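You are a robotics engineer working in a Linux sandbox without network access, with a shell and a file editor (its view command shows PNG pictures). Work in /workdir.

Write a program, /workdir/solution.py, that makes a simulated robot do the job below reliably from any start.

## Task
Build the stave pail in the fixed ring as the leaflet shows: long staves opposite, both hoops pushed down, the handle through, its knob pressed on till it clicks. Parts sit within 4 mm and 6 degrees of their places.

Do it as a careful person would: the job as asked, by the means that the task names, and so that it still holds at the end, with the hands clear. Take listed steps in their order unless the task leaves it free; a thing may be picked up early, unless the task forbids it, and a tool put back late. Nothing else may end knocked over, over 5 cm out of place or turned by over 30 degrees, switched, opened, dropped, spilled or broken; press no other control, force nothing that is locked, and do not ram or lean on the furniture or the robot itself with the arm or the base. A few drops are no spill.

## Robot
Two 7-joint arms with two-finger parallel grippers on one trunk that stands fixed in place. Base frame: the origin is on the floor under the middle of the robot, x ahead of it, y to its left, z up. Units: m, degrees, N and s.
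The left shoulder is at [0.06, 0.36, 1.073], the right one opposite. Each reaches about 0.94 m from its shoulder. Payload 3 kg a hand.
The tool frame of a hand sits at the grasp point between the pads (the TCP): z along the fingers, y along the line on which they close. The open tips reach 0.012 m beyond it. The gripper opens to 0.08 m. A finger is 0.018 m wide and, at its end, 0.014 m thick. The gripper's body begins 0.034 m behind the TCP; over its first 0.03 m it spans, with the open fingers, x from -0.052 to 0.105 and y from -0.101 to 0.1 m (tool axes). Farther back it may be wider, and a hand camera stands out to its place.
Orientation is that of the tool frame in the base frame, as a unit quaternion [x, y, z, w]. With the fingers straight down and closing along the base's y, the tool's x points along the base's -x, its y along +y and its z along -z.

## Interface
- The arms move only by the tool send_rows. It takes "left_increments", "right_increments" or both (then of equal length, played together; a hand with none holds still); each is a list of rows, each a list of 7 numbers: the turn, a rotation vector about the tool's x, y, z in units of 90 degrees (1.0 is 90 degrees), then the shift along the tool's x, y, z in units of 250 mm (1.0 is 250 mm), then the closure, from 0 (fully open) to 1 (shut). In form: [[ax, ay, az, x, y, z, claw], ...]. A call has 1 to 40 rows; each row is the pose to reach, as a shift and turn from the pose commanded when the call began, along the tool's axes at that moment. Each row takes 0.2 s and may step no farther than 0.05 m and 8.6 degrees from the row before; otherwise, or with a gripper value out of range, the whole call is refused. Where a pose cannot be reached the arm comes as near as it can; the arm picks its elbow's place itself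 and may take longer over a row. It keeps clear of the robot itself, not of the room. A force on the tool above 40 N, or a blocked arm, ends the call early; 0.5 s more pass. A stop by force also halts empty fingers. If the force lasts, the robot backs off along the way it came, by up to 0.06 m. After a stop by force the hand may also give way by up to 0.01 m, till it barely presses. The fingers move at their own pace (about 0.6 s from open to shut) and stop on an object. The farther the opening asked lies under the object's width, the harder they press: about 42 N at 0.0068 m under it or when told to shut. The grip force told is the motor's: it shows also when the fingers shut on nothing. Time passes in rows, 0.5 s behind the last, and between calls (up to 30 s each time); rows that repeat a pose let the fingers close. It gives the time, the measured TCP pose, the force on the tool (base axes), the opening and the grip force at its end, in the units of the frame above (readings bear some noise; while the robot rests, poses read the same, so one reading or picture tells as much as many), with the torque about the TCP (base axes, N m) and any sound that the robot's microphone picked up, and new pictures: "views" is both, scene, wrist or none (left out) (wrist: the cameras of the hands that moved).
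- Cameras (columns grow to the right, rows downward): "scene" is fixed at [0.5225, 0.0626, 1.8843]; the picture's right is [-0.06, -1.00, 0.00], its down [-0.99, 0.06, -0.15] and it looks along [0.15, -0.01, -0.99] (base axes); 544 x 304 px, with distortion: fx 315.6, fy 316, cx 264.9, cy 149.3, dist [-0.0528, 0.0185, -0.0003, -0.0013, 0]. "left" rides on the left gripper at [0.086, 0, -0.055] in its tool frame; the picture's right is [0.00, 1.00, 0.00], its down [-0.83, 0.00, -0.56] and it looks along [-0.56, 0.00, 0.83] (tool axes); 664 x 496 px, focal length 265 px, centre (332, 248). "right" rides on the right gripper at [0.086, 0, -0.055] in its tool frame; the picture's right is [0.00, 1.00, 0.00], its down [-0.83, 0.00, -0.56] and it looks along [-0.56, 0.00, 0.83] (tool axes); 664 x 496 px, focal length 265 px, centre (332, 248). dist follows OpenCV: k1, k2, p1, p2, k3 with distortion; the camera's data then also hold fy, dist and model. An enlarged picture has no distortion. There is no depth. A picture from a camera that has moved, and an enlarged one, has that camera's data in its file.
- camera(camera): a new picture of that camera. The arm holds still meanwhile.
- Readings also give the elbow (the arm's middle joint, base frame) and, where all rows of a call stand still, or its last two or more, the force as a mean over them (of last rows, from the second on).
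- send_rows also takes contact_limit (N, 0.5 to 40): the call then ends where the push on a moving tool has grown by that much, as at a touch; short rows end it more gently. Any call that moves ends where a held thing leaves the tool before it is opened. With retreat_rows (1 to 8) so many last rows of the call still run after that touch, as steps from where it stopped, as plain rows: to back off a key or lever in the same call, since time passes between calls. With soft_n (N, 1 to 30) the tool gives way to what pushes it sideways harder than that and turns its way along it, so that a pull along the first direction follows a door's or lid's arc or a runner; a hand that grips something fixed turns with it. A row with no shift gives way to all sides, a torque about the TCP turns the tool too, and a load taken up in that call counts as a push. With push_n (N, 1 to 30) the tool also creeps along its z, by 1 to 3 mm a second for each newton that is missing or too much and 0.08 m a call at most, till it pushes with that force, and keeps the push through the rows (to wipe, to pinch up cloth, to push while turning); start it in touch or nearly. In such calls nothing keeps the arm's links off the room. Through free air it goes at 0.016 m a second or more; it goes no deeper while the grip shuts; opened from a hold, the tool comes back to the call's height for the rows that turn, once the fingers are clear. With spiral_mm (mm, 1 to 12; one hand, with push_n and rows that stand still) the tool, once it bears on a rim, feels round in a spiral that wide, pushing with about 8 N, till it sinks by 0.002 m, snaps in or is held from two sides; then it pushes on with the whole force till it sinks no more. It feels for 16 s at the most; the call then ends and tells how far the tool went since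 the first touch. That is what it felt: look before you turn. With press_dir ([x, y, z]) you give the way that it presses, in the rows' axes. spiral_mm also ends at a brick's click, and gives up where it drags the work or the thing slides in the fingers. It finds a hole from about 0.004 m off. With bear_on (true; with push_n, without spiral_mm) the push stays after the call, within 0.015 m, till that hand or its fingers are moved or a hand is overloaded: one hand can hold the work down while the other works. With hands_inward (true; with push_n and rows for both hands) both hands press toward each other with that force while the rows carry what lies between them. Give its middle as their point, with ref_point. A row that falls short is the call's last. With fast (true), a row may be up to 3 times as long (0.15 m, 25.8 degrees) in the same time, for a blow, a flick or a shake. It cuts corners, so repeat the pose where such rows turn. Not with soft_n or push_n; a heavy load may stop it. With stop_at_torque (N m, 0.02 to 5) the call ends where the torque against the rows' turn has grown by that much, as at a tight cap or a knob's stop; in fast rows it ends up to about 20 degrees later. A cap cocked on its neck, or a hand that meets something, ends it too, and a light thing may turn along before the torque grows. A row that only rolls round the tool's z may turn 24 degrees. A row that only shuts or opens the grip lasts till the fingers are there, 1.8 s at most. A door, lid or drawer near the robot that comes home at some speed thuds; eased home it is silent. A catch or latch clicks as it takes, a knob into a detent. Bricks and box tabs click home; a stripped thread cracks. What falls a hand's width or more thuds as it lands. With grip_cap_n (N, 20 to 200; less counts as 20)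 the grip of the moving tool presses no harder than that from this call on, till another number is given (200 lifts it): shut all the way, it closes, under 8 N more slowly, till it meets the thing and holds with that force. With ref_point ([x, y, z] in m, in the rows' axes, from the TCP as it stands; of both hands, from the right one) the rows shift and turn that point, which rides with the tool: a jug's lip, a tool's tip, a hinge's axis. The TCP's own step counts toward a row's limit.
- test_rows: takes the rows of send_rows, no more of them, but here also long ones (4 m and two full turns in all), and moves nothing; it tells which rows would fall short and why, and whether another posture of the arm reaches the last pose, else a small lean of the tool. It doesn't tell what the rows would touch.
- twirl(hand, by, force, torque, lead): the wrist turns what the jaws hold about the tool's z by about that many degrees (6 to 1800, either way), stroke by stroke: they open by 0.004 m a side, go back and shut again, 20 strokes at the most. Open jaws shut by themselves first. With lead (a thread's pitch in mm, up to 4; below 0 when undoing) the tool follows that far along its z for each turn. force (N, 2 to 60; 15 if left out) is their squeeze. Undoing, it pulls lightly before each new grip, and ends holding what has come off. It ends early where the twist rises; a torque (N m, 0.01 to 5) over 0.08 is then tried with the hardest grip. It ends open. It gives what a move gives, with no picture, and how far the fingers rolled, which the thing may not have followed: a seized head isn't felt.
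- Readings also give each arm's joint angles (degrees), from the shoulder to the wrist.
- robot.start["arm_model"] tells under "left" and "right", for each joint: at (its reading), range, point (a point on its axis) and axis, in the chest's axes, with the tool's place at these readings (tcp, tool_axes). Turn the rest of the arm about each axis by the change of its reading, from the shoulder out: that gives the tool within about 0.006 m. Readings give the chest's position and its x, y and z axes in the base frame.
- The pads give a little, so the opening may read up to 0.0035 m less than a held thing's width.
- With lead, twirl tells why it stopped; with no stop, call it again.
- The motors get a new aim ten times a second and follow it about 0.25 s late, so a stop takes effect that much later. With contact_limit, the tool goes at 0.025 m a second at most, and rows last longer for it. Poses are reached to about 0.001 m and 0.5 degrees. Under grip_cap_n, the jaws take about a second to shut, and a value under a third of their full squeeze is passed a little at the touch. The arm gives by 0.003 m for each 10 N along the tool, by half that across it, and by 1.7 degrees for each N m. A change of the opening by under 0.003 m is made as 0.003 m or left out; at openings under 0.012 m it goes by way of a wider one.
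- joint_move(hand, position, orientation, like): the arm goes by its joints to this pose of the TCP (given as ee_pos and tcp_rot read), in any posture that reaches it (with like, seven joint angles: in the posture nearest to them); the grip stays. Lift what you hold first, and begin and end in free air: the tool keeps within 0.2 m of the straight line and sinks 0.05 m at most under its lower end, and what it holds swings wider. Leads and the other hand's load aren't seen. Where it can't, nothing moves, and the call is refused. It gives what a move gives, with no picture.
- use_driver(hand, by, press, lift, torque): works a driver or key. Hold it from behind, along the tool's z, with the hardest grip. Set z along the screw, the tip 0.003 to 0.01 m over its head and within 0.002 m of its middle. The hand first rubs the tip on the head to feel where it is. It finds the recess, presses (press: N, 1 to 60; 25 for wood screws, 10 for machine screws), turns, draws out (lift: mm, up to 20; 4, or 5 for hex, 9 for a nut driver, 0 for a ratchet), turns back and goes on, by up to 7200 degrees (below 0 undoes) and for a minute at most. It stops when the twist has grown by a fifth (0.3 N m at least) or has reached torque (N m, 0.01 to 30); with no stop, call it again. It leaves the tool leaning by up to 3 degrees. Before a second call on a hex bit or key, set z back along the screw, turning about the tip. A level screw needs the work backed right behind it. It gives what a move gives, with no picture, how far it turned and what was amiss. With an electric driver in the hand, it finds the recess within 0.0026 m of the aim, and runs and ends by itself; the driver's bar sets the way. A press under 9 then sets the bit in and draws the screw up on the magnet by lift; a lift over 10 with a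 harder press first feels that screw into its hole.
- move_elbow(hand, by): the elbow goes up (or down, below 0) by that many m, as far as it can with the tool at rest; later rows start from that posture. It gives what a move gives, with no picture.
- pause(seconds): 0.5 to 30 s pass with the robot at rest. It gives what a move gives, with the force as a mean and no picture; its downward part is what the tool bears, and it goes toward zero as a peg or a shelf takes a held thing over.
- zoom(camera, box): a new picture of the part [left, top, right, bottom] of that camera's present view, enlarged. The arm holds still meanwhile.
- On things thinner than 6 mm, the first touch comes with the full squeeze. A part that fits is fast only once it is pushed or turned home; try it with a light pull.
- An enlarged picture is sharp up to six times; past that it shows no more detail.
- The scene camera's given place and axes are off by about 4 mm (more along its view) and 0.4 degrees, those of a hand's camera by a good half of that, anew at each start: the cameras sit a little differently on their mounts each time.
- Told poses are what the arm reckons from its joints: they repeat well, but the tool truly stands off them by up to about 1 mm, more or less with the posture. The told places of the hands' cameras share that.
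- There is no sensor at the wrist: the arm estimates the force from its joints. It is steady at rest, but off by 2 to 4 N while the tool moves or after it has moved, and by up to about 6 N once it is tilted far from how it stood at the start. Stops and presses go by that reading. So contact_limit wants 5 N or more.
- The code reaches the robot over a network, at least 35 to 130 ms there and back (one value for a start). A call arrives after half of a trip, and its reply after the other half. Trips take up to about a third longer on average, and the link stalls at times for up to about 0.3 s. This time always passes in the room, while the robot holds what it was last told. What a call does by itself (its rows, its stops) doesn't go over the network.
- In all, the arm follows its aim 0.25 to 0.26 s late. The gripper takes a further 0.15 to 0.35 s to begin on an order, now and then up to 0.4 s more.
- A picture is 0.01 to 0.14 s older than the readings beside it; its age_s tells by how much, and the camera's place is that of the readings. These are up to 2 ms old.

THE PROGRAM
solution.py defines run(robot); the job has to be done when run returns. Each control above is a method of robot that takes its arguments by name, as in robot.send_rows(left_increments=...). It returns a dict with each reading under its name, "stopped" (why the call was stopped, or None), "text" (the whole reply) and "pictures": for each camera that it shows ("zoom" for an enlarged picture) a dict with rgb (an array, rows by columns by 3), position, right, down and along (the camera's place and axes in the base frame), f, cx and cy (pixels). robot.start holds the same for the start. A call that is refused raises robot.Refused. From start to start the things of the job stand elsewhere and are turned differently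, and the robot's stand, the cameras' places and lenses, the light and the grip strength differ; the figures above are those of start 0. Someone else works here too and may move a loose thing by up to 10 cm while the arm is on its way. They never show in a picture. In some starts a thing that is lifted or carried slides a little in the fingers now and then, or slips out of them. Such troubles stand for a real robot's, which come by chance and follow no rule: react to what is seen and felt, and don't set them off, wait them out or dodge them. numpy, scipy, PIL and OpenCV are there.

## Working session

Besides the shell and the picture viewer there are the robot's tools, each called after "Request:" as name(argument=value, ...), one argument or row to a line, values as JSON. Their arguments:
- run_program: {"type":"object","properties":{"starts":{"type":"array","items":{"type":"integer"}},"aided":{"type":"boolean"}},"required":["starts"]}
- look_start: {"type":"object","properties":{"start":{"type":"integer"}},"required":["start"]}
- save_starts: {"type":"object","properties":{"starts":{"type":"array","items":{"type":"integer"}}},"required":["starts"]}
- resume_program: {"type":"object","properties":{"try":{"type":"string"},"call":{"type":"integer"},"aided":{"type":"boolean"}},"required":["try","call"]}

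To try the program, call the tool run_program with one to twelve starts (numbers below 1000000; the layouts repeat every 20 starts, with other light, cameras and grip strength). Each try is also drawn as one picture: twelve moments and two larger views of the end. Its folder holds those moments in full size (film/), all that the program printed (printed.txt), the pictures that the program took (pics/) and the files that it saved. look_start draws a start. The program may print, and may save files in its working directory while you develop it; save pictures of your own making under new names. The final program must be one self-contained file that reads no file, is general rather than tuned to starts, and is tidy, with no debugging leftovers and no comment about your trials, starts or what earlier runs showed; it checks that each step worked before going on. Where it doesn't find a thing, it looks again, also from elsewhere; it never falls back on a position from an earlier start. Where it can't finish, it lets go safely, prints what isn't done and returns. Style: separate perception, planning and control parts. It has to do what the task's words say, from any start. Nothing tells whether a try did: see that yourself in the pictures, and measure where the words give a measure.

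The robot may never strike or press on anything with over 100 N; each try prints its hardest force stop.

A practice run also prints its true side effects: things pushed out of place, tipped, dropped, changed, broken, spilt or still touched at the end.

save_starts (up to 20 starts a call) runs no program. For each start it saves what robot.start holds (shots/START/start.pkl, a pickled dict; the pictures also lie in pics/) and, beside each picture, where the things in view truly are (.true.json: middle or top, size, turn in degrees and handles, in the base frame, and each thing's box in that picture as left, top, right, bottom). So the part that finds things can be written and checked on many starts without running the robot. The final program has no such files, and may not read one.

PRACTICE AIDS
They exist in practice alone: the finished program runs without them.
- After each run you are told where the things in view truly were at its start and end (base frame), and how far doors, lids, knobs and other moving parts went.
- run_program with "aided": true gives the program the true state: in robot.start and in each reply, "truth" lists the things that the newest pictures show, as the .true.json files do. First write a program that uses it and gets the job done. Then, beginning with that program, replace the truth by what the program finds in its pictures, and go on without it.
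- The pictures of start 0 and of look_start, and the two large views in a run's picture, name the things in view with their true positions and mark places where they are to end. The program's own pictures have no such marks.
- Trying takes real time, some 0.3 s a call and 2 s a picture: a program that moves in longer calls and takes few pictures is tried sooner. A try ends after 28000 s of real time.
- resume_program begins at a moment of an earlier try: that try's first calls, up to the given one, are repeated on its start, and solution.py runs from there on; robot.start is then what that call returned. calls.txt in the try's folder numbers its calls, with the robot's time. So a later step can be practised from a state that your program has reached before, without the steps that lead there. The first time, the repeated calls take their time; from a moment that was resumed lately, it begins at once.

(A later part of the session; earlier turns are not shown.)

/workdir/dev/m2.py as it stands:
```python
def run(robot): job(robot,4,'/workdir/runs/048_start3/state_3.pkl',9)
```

```bash
cd /workdir; ls dev dev/src; wc -l dev/src/*; cat dev/t1.py; cat dev/r.sh dev/b.sh
```

```text
dev:
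b.sh
b2.py
b3.py
base.py
c1.py
chk.py
dbg.py
e1.py
e2.py
e3.py
e4.py
e5.py
e6.py
e7.py
e8.py
ed.py
enumg.py
fake.py
geo.py
kin.py
lib.py
m1.py
m2.py
m3.py
mk.sh
mont.py
opt.py
opt2.py
opt3.py
opt4.py
r.sh
replay.py
src
src_024
src_048
t1.py
t2.py
t3.py
t4.py
t5.py
t6.py
t7.py
t8.py
t9.py

dev/src:
00_head.py
10_geometry.py
20_shapes.py
30_views.py
31_finding.py
40_routes.py
41_staves.py
42_loose.py
60_control.py
70_workshop.py
71_stavework.py
72_hoopwork.py
73_handlework.py
80_run.py
    30 dev/src/00_head.py
   113 dev/src/10_geometry.py
   245 dev/src/20_shapes.py
   199 dev/src/30_views.py
   284 dev/src/31_finding.py
   220 dev/src/40_routes.py
   165 dev/src/41_staves.py
   156 dev/src/42_loose.py
   146 dev/src/60_control.py
   251 dev/src/70_workshop.py
   243 dev/src/71_stavework.py
    91 dev/src/72_hoopwork.py
   210 dev/src/73_handlework.py
    30 dev/src/80_run.py
  2383 total
exec(open('/workdir/dev/lib.py').read())
# re-evaluate the held fits of knob and handle with the new shapes
for n in (3,5):
  L=pickle.load(open(f'runs/048_start{n}/log.pkl','rb')); seen=0
  for i,e in enumerate(L):
    if e['fn']=='refind_held' and e['args'][1][0] in('KNOB','HANDLE') and L[i-1]['fn']=='refind_resting':
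        sh=globals()[e['args'][1][0]]; r=L[i-1]; vs=[mkview(d) for d in r['views']]; b=Body(sh,r['out'])
        b=refind_resting(vs,[centred(sh,b.pose[:3,:3] if sh is HANDLE else np.eye(3),.75 if sh is KNOB else .758)],b.middle,.006,[])
        key='knob' if sh is KNOB else 'pail handle'; T=lambda d:[t for t in d['truth'] if key in t['name']][0]
        tool=e['args'][0]; ld=Body(sh,e['args'][1][1]@inverse(r['out'])@b.pose); v=[mkview(d) for d in e['views']]
        o=refind_held(v,tool,ld,[]); o2=refind_held(v,tool,o,[]); f=lambda o:((Body(sh,tool@o.pose).middle-T(e['views'][0])['centre'])*1e3,round(float(angle((tool@o.pose)[:3,2],Z)),1))
        print(n,key,'rest',(b.middle-T(r['views'][0])['centre'])*1e3,'held',*f(o),*f(o2),'sup %.2f'%support(v,Body(sh,tool@o.pose)))
#!/bin/bash
# r.sh run state first [last]
cd /workdir; p=/workdir/runs/$1/state_$2.pkl
echo "def run(robot): job(robot,$3,'$p',${4:-9})" > dev/m2.py; dev/b.sh dev/m2.py
python3 -c "import pickle;print('call',pickle.load(open('$p','rb'))['call'])"
#!/bin/bash
cd /workdir; cat dev/src/[0-8]*.py dev/dbg.py "$@" > solution.py; python3 -c "import solution" && python3 -m pyflakes solution.py 2>/dev/null | head
```

```bash
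cd /workdir; cat dev/src/00_head.py dev/src/10_geometry.py dev/src/20_shapes.py dev/src/30_views.py
```

```text
"""Builds the stave pail: ten staves, two hoops, the handle and its knob.

The file has five parts: geometry, the parts' shapes, perception, planning and control.
The job at its end strings them together. Lengths are in metres, forces in newtons,
and a pose is a 4 x 4 matrix.
"""
import contextlib
import itertools
import math
from dataclasses import dataclass

import cv2
import numpy as np
from scipy.optimize import least_squares
from scipy.spatial import ConvexHull
from scipy.spatial.transform import Rotation


class Trouble(Exception):
    """A step did not work out; it may be tried again."""


class NoWay(Trouble):
    """The hand cannot get there."""


class Slipped(Trouble):
    """The held thing has left the fingers."""


# ======================================================================================
# Geometry
# ======================================================================================

X, Y, Z = np.eye(3)


def unit(vectors):
    vectors = np.asarray(vectors, float)
    return vectors / np.maximum(np.linalg.norm(vectors, axis=-1, keepdims=True), 1e-12)


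def dot(first, second):
    return np.sum(first * second, axis=-1)


def rotation(vector):
    """The rotation matrix of a rotation vector in radians."""
    return cv2.Rodrigues(np.array(vector, float))[0]


def turn(axis, degrees):
    return rotation(unit(axis) * math.radians(degrees))


def frame(z, y):
    """Axes with the given z, and with their y as near to the given one as can be."""
    z = unit(z)
    y = unit(y - z * dot(y, z))
    return np.column_stack([np.cross(y, z), y, z])


def pose(position=(0, 0, 0), axes=np.eye(3)):
    matrix = np.eye(4)
    matrix[:3, :3], matrix[:3, 3] = axes, position
    return matrix


def inverse(matrix):
    return pose(-matrix[:3, 3] @ matrix[:3, :3], matrix[:3, :3].T)


def outward(matrix, points):
    """Points given in a pose's own axes, as seen from outside."""
    return np.asarray(points) @ matrix[:3, :3].T + matrix[:3, 3]


def inward(matrix, points):
    """Outside points in a pose's own axes."""
    return (np.asarray(points) - matrix[:3, 3]) @ matrix[:3, :3]


def shifted(matrix, shift):
    return pose(matrix[:3, 3] + shift, matrix[:3, :3])


def backed(matrix, distance):
    """The pose drawn back along its own z."""
    return shifted(matrix, -distance * matrix[:3, 2])


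def twisted(matrix, change, pivot=(0, 0, 0)):
    """The pose shifted by change[:3] and turned by change[3:] about a pivot, in its own axes."""
    axes = rotation(change[3:])
    return matrix @ pose(pivot - axes @ pivot + change[:3], axes)


def apart(first, second):
    """The distance and the angle in degrees between two poses."""
    cosine = (np.trace(first[:3, :3].T @ second[:3, :3]) - 1) / 2
    return (np.linalg.norm(first[:3, 3] - second[:3, 3]),
            math.degrees(math.acos(np.clip(cosine, -1, 1))))


def angle(first, second):
    """The angle in degrees between two directions."""
    return np.degrees(np.arccos(np.clip(dot(unit(first), unit(second)), -1, 1)))


def azimuth(vector):
    return math.degrees(math.atan2(vector[1], vector[0]))


def wrapped(degrees, about=0.0, period=360.0):
    return (degrees - about + period / 2) % period - period / 2 + about


def line(start, goal, step, degrees=5.0):
    """Evenly spaced poses from just after start up to goal."""
    distance, swing = apart(start, goal)
    count = max(1, math.ceil(max(distance / step, swing / degrees)))
    vector = Rotation.from_matrix(start[:3, :3].T @ goal[:3, :3]).as_rotvec()
    return [pose(start[:3, 3] + share * (goal[:3, 3] - start[:3, 3]),
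                 start[:3, :3] @ rotation(share * vector))
            for share in np.arange(1, count + 1) / count]


def grid(*axes):
    """All combinations of the given values, one to a row."""
    return np.stack(np.meshgrid(*axes, indexing="ij"), -1).reshape(-1, len(axes)).astype(float)


def span(reach, step):
    """Values from -reach to reach."""
    count = math.ceil(reach / step - 1e-9)
    return np.arange(-count, count + 1) * step


def chained(start, goals, step):
    """Evenly spaced poses through one goal after another."""
    return [between for first, second in zip([start, *goals], goals) for between in line(first, second, step)]


# ======================================================================================
# Shapes of the parts and of the hand
# ======================================================================================

class Shape:
    """A solid made of convex pieces, each given by its corners.

    Its edges are sampled as `points` with their `tangents` and the `normals` of the two faces
    that meet there. Samples of one edge err together, so the longer it is, the less are their
    `votes`. `cloud` holds points all over the solid's edges, for measuring gaps.
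    """

    def __init__(self, pieces, spacing=0.004):
        hulls = [ConvexHull(corners) for corners in pieces]
        faces = [np.unique(hull.equations.round(7), axis=0) for hull in hulls]
        self.planes = np.tile([0.0, 0.0, 0.0, -1.0], (len(faces), max(map(len, faces)), 1))
        for index, planes in enumerate(faces):
            self.planes[index, :len(planes)] = planes
        owners, points, tangents, normals, votes = map(np.array, zip(*(
            (index, *sample) for index, hull in enumerate(hulls)
            for sample in self._edge_samples(hull, spacing))))
        depths = self._piece_distances(points)
        depths[np.arange(len(points)), owners] = 1.0
        bare = depths.min(axis=1) > 1e-4
        self.points, self.tangents, self.normals = points[bare], tangents[bare], normals[bare]
        self.votes = votes[bare]
        self.sharp = dot(self.normals[:, 0], self.normals[:, 1]) < math.cos(math.radians(30))
        cloud = np.concatenate([*pieces, points])
        self.cloud = cloud[np.unique(np.round(cloud / 0.004), axis=0, return_index=True)[1]]
        self.middle = (cloud.min(axis=0) + cloud.max(axis=0)) / 2
        self.radius = np.linalg.norm(cloud - self.middle, axis=1).max()

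    @staticmethod
    def _edge_samples(hull, spacing):
        for facet, neighbours in enumerate(hull.neighbors):
            for corner, other in enumerate(neighbours):
                normals = hull.equations[[facet, other], :3]
                if other < facet or normals[0] @ normals[1] > 0.9995:
                    continue
                start, end = hull.points[np.delete(hull.simplices[facet], corner)]
                count = max(1, round(np.linalg.norm(end - start) / spacing))
                for share in (np.arange(count) + 0.5) / count:
                    yield start + share * (end - start), unit(end - start), normals, 5 / (4 + count)

    def add_outline(self, points, normal):
        """Adds a closed line that shows on a face, such as the rim of a hole."""
        self.points = np.r_[self.points, points]
        self.tangents = np.r_[self.tangents, unit(np.roll(points, -1, axis=0) - np.roll(points, 1, axis=0))]
        self.normals = np.r_[self.normals, np.tile(normal, (len(points), 2, 1))]
        self.votes = np.r_[self.votes, np.full(len(points), 0.7)]
        self.sharp = np.r_[self.sharp, np.full(len(points), True)]

    def _plane_distances(self, points):
        flat = self.planes.reshape(-1, 4)
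        return (points @ flat[:, :3].T + flat[:, 3]).reshape(len(points), *self.planes.shape[:2])

    def _piece_distances(self, points):
        return self._plane_distances(points).max(axis=2)

    def distance(self, points):
        """How far each point lies outside the solid at least; negative inside."""
        return self._piece_distances(points).min(axis=1)

    def hides(self, eye, points, growth=-2e-4):
        """Which points the solid, grown by so much, hides from the eye."""
        here = self._plane_distances(points) - growth
        there = self._plane_distances(eye[None]) - growth
        crossing = here / np.where(here == there, 1e-12, here - there)
        enters = np.where(here > 0, np.where(there > 0, 2.0, crossing), 0.0).max(axis=2)
        leaves = np.where((here <= 0) & (there > 0), crossing, 1.0).min(axis=2)
        return (enters < leaves).any(axis=1)


@dataclass(eq=False)
class Body:
    """A shape at a pose."""
    shape: Shape
    pose: np.ndarray

    @property
    def middle(self):
        return outward(self.pose, self.shape.middle)

    @property
    def cloud(self):
        return outward(self.pose, self.shape.cloud)

    def distance(self, points):
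        return self.shape.distance(inward(self.pose, points))


def all_but(bodies, *left_out):
    return [body for body in bodies if body not in left_out]


def revolved(profile, degrees):
    """The points of a (radius, height) profile, turned to each of the angles about z."""
    return np.array([[radius * math.cos(a), radius * math.sin(a), height]
                     for a in np.radians(degrees) for radius, height in profile])


def lathed(*profiles, sides=24):
    return Shape([revolved(profile, np.arange(sides) * 360 / sides) for profile in profiles], 0.003)


def annulus(profile, sides=60):
    return Shape([revolved(profile, np.array([k, k + 1]) * 360 / sides) for k in range(sides)], 0.01)


# The pail's frame has its origin on the axis, under the bottom. A stave's own frame is that of
# the pail when the stave stands at azimuth 0, so its x points outward.
STAVE_COUNT = 10
STAVE_SPAN = 360 / STAVE_COUNT
TAPER = math.tan(math.radians(3))
STAVE_UP, STAVE_OUT = unit([-TAPER, 0, 1]), unit([1, 0, TAPER])
SHORT_HEIGHT, LONG_HEIGHT = 0.125, 0.19
HOLE_HEIGHT, HOLE_RADIUS = 0.165, 0.007
LEDGES = (0.028, 0.092)
BOTTOM_THICKNESS, BOTTOM_APOTHEM = 0.012, 0.075
RING_FOOT, RING_TOP, RING_RADIUS = -0.015, 0.016, 0.103
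FOOT = np.array([0.079, 0.0, 0.008])
RACK_FLOOR, RACK_HEIGHT = 0.008, 0.031


def inner_radius(height):
    return 0.06965 - TAPER * height


def outer_radius(height, ledges=len(LEDGES)):
    """The radius of a stave's outer face, above so many of its ledges."""
    return 0.08425 - TAPER * height - 0.00215 * ledges


def mid_wall(height):
    return (inner_radius(height) + outer_radius(height)) / 2


def stave_shape(crown):
    """A stave whose top is given as (height, share of the full width) levels."""
    def section(height, ledges, share=1.0, inner=None):
        inner = inner or inner_radius(height)
        half = (STAVE_SPAN / 2 - 0.2) * share
        side = inner * math.tan(math.radians(half))
        return np.vstack([[[inner, -side, height], [inner, side, height]],
                          revolved([(outer_radius(height, ledges), height)],
                                   np.linspace(-half, half, 5))])

    tongue = [section(h, 0, 0.97, BOTTOM_APOTHEM + 0.0005) for h in (0, BOTTOM_THICKNESS)]
    lower = [section(h, 0) for h in (BOTTOM_THICKNESS, LEDGES[0])]
    middle = [section(h, 1) for h in LEDGES]
    upper = [section(LEDGES[1], 2)] + [section(h, 2, share) for h, share in crown]
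    return Shape([np.vstack(piece) for piece in (tongue, lower, middle, upper)], 0.003)


def holed(stave):
    """The stave with the rims of the handle's hole on both its faces."""
    turns = np.radians(np.arange(0, 360, 18))
    ys, zs = HOLE_RADIUS * np.cos(turns), HOLE_HEIGHT + HOLE_RADIUS * np.sin(turns)
    stave.add_outline(np.column_stack([inner_radius(zs), ys, zs]), -STAVE_OUT)
    stave.add_outline(np.column_stack([np.sqrt(outer_radius(zs) ** 2 - ys ** 2), ys, zs]), STAVE_OUT)
    return stave


def hoop_shape(radius, height, ledge, wall=0.0022):
    """A hoop of this radius at the middle of its wall, with its origin at the lower rim."""
    shape = annulus(list(itertools.product((radius - wall / 2, radius + wall / 2), (0, height))))
    shape.wall_radius, shape.height, shape.ledge = radius, height, ledge
    return shape


def hoop_seat(shape, pail):
    return pail @ pose(shape.ledge * Z)


SHORT_STAVE = stave_shape([(SHORT_HEIGHT, 1.0)])
LONG_STAVE = holed(stave_shape([(0.171, 1.0), (0.182, 0.9), (0.188, 0.63), (LONG_HEIGHT, 0.3)]))
BROAD_HOOP = hoop_shape(0.0824, 0.018, LEDGES[0])
NARROW_HOOP = hoop_shape(0.0769, 0.012, LEDGES[1])
RING = annulus([(0.0848, RING_FOOT), (RING_RADIUS, RING_FOOT), (RING_RADIUS, RING_TOP),
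                (0.0867, RING_TOP), (0.0848, RING_TOP - 0.002)])
BOTTOM = Shape([revolved([(BOTTOM_APOTHEM / math.cos(math.radians(STAVE_SPAN / 2)), height)
                          for height in (0, BOTTOM_THICKNESS)],
                         np.arange(STAVE_COUNT) * STAVE_SPAN)])
RING_DISC = lathed([(RING_RADIUS, RING_FOOT), (RING_RADIUS, RING_TOP)])
RACK = Shape([grid((-0.123, 0.123), (-0.125, 0.125), (0, RACK_HEIGHT))])

# The handle's origin is at its tip, the knob's at the mouth of its hole; z is their axis.
ROD_RADIUS, ROD_LENGTH, HEAD_RADIUS = 0.0059, 0.16, 0.011
KNOB_DEPTH, REST_HEIGHT = 0.012, 0.018
KNOB_PROFILE = np.array([(0.0085, 0), (HEAD_RADIUS, 0.003), (HEAD_RADIUS, 0.015), (0.007, 0.02)])
KNOB = lathed(KNOB_PROFILE)
HANDLE = lathed([(0.003, 0), (ROD_RADIUS, 0.003), (ROD_RADIUS, ROD_LENGTH)], KNOB_PROFILE + [-0.0001, ROD_LENGTH])
HANDLE.sharp[:] = False

# The hand in its tool frame, as (lowest corner, highest corner) boxes. A finger's boxes count y
# from its pad.
FULL_OPENING, FINGERTIP = 0.08, 0.012
WRIST_RADIUS, WRIST_BULGE = 0.06, 0.075
PALM_BOXES = np.array([
    [(-0.019, -0.102, -0.11), (0.019, 0.102, -0.034)],
    [(-0.026, -0.07, -0.11), (0.026, 0.07, -0.055)],
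    [(-0.032, -0.04, -0.11), (0.032, 0.04, -0.075)],
    [(-0.052, -0.019, -0.085), (-0.02, 0.019, -0.046)],
    [(0.072, -0.014, -0.086), (0.11, 0.014, -0.05)],
    [(0.02, -0.006, -0.1), (0.08, 0.006, -0.068)],
    [(-0.044, -0.044, -0.3), (0.044, 0.044, -0.1)]])
FINGER_BOXES = np.array([
    [(-0.009, 0, -0.008), (0.009, 0.014, FINGERTIP)],
    [(-0.0105, 0, -0.018), (0.0105, 0.02, -0.008)],
    [(-0.011, 0, -0.034), (0.011, 0.026, -0.018)]])


def finger_boxes(opening):
    boxes = FINGER_BOXES + Y * opening / 2
    return np.concatenate([boxes, np.sort(boxes * [1, -1, 1], axis=1)])


def hand_boxes(opening):
    return np.concatenate([PALM_BOXES, finger_boxes(opening)])


def hand_distance(tool, opening, points):
    """How far each point is from the hand; negative inside."""
    boxes = hand_boxes(opening)
    beyond = (np.abs(inward(tool, points)[:, None] - boxes.mean(axis=1))
              - (boxes[:, 1] - boxes[:, 0]) / 2)
    return (np.linalg.norm(np.maximum(beyond, 0), axis=2)
            + np.minimum(beyond.max(axis=2), 0)).min(axis=1)


def hand_cloud(opening, spacing=0.014):
    """Points on the hand's surface, in the tool frame."""
    clouds = []
    for low, high in hand_boxes(opening):
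        points = grid(*(np.linspace(a, b, math.ceil((b - a) / spacing) + 1)
                        for a, b in zip(low, high)))
        clouds.append(points[(np.isclose(points, low) | np.isclose(points, high)).any(axis=1)])
    cloud = np.concatenate(clouds)
    return cloud[hand_distance(np.eye(4), opening, cloud) > -1e-4]


def finger_shape(opening):
    return Shape([grid(*box.T) for box in finger_boxes(opening)], 1.0)


# ======================================================================================
# Perception: laying shapes over the edges in pictures
# ======================================================================================

def camera_pose(picture):
    """The camera's told pose: x to the picture's right, y downward, z along the view."""
    return pose(picture["position"], frame(picture["along"], np.array(picture["down"])))


def sampled(image, pixels):
    """The image's channels at (column, row) places of shape (n, m, 2); zero outside it."""
    pixels = np.asarray(pixels, np.float32)
    return np.concatenate([cv2.remap(image, part, None, cv2.INTER_LINEAR)
                           for part in np.array_split(pixels, len(pixels) // 30000 + 1)])


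class View:
    """A picture with its camera's pose, and the fingers in front of the lens if there are any."""

    def __init__(self, picture, camera, fingers=None):
        rgb = np.ascontiguousarray(picture["rgb"], np.uint8)
        self.focal = np.array([picture["f"], picture.get("fy", picture["f"])])
        self.centre = np.array([picture["cx"], picture["cy"]]) - 0.5
        if np.any(picture.get("dist", 0)):
            matrix = np.vstack([np.column_stack([np.diag(self.focal), self.centre]), Z])
            rgb = cv2.undistort(rgb, matrix, np.array(picture["dist"]))
        self.size = np.array(rgb.shape[1::-1])
        self.pose, self.fingers = camera, fingers
        self.lab = cv2.cvtColor(rgb.astype(np.float32) / 255, cv2.COLOR_RGB2Lab)
        smooth = cv2.GaussianBlur(self.lab, (0, 0), 1.0)
        self.slopes = [cv2.Sobel(smooth, -1, dx, 1 - dx, scale=1 / 8) for dx in (1, 0)]
        self._grains = {}

    def project(self, points):
        """The pixels of points, and the size of a pixel there."""
        local = inward(self.pose, points)
        depths = np.maximum(local[..., 2:], 0.01)
        return self.centre + self.focal * local[..., :2] / depths, depths[..., 0] / self.focal[0]

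    def shows(self, points, others=()):
        """Which points lie in the picture with nothing in front of them."""
        pixels = self.project(points)[0]
        seen = np.all((pixels > 3) & (pixels < self.size - 4), axis=1)
        blockers = [(body, -2e-4) for body in others]
        if self.fingers:
            seen &= (inward(self.pose, points) @ [0, 1, -0.8]) < 0
            blockers.append((self.fingers, 0.001))
        eye = self.pose[:3, 3]
        for body, growth in blockers:
            ahead = body.middle - eye
            near = seen & (np.linalg.norm(np.cross(unit(points - eye), ahead), axis=1)
                           < body.shape.radius + 0.004)
            if near.any():
                seen[near] = ~body.shape.hides(inward(body.pose, eye),
                                               inward(body.pose, points[near]), growth)
        return seen

    def edges_of(self, body, others=()):
        """The indices of the body's edge samples that should show here."""
        shape = body.shape
        rays = unit(inward(body.pose, self.pose[:3, 3]) - shape.points)
        facing = dot(shape.normals, rays[:, None]) > 0
        showing = (facing[:, 0] != facing[:, 1]) | (shape.sharp & facing.all(axis=1))
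        indices = np.flatnonzero(showing & (np.abs(dot(rays, shape.tangents)) < 0.97))
        return indices[self.shows(outward(body.pose, shape.points[indices]), [body, *others])]

    def normals_of(self, body, indices):
        """The pixels of edge samples, the directions across the edges, and the pixel size."""
        points = outward(body.pose, body.shape.points[indices])
        pixels, scales = self.project(points)
        ahead = self.project(points + 1e-4 * body.shape.tangents[indices] @ body.pose[:3, :3].T)[0]
        return pixels, unit(ahead - pixels)[:, ::-1] * [1, -1], scales

    def tint(self):
        """The colours with their brightness taken out."""
        return cv2.GaussianBlur(self.lab[..., 1:] / (self.lab[..., :1] + 16), (0, 0), 0.7)

    def foreground(self, table_tint):
        """From 0 where the picture has the table's colour to 1 where it has another."""
        along = self.tint() @ unit(table_tint).astype(np.float32) / np.linalg.norm(table_tint)
        return np.clip((0.65 - along) / 0.3, 0, 1).astype(np.float32)

    def grain(self, blur):
        """How clearly the edges run one way, as a vector at twice their angle."""
        level = round(math.log2(blur) * 2)
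        if level not in self._grains:
            across, down = self.slopes
            xx, yy, xy = dot(across, across), dot(down, down), dot(across, down)
            grain = np.dstack([xx - yy, 2 * xy]) / (xx + yy + 2.5 ** 2)[..., None]
            self._grains[level] = cv2.GaussianBlur(grain, (0, 0), 2 ** (level / 2))
        return self._grains[level]

    def match(self, body, others, reach):
        """For the body's showing edge samples, the picture's likeliest edge within reach."""
        indices = self.edges_of(body, others)
        if not len(indices):
            return Matches(self, *(np.zeros(s) for s in ((0, 3), (0, 2), (0, 2), 0, 0, 0)))
        pixels, normals, scales = self.normals_of(body, indices)
        reaches = np.maximum(reach / scales, 1.5)[:, None]
        offsets = span(reaches.max() + 1, 0.5)
        places = pixels[:, None] + offsets[:, None] * normals[:, None]
        across, down = (sampled(slope, places) for slope in self.slopes)
        nx, ny = normals.T[..., None, None]
        strengths = (np.linalg.norm(across * nx + down * ny, axis=2)
                     - 0.7 * np.linalg.norm(down * nx - across * ny, axis=2))
        before, middle, after = strengths[:, :-2], strengths[:, 1:-1], strengths[:, 2:]
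        offsets = offsets[1:-1]
        peaks = (middle >= before) & (middle > after) & (middle > 0.5) & (np.abs(offsets) <= reaches)
        merits = peaks * np.sqrt(np.maximum(middle, 0)) * np.exp(-(offsets / reaches) ** 2)
        best = np.arange(len(indices)), merits.argmax(axis=1)
        bend = np.minimum(before[best] - 2 * middle[best] + after[best], -1e-6)
        found = offsets[best[1]] + np.clip(0.25 * (before[best] - after[best]) / bend, -0.25, 0.25)
        weights = peaks[best] * middle[best] ** 2 / (middle[best] ** 2 + 1.5 ** 2)
        return Matches(self, body.shape.points[indices], pixels + found[:, None] * normals,
                       normals, scales, weights, body.shape.votes[indices])


@dataclass
class Matches:
    """Points of a shape, with the edges in a view that they should lie on."""
    view: View
    points: np.ndarray
    pixels: np.ndarray
    normals: np.ndarray
    scales: np.ndarray
    weights: np.ndarray
    votes: np.ndarray

    def misses(self, body_pose):
        """How far the points lie beside their edges, in metres, with the shape at that pose."""
        pixels = self.view.project(outward(body_pose, self.points))[0]
        return dot(pixels - self.pixels, self.normals) * self.scales


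def search(views, body, shifts, step, others=(), samples=90):
    """How well the edges in the views bear the body out, for each shift of it: -1 to 1."""
    total, count = np.zeros(len(shifts)), 0
    centred = Body(body.shape, shifted(body.pose, shifts.mean(axis=0)))
    for view in views:
        indices = view.edges_of(centred, others)
        indices = indices[::len(indices) // samples + 1]
        if len(indices) < 8:
            continue
        _, normals, scales = view.normals_of(centred, indices)
        doubled = np.column_stack([normals[:, 0] ** 2 - normals[:, 1] ** 2, 2 * normals.prod(axis=1)])
        grain = view.grain(max(0.4 * step / scales.mean(), 0.5))
        points = outward(body.pose, body.shape.points[indices])
        votes = body.shape.votes[indices] / body.shape.votes.mean()
        total += dot(sampled(grain, view.project(points + shifts[:, None])[0]), doubled) @ votes
        count += votes.sum()
    return total / max(count, 0.3 * samples)


def align(pairs_at, slack, others, reach):
    """The parameters that lay bodies best over their views.

    pairs_at(parameters) lists (view, body) pairs. The parameters are expected to be zero,
    give or take their slack.
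    """
    slack = np.asarray(slack, float)
    free = np.diag(slack)[:, slack > 0]
    state = np.zeros(free.shape[1])
    for width in np.maximum(reach * np.array([1, 1, 0.6, 0.4, 0.25, 0.15]), 0.0007):
        matches = [view.match(body, others, width) for view, body in pairs_at(free @ state)]
        weights = np.concatenate([m.weights * m.votes for m in matches])
        noise = np.maximum(np.concatenate([m.scales for m in matches]) * 0.6, 0.3 * width)

        def misses(trial):
            return np.concatenate([m.misses(body.pose) for m, (_, body)
                                   in zip(matches, pairs_at(free @ trial))]) / noise

        errors = misses(state)
        slopes = np.array([misses(state + 0.01 * d) - errors for d in np.eye(len(state))]) / 0.01
        step = np.zeros(len(state))
        for _ in range(4):
            trust = 0.6 * weights / (1 + (errors + step @ slopes) ** 2)
            step = -np.linalg.solve((slopes * trust) @ slopes.T + np.eye(len(state)),
                                    slopes @ (trust * errors) + state)
        state += step
    return free @ state


def fit(views, body, slack, others=(), pivot=None, reach=0.003):
    """The body where the views show it. The slack is in its own axes, in metres and degrees."""
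    pivot = body.shape.middle if pivot is None else pivot

    def moved(change):
        return Body(body.shape, twisted(body.pose, change, pivot))

    return moved(align(lambda change: [(view, moved(change)) for view in views],
                       np.r_[slack[:3], np.radians(slack[3:])], others, reach))


def support(views, body, others=()):
    """The share of the body's showing edges that the views bear out."""
    matches = [view.match(body, others, 0.0007) for view in views]
    return sum(m.weights @ m.votes for m in matches) / max(sum(m.votes.sum() for m in matches), 20)
```

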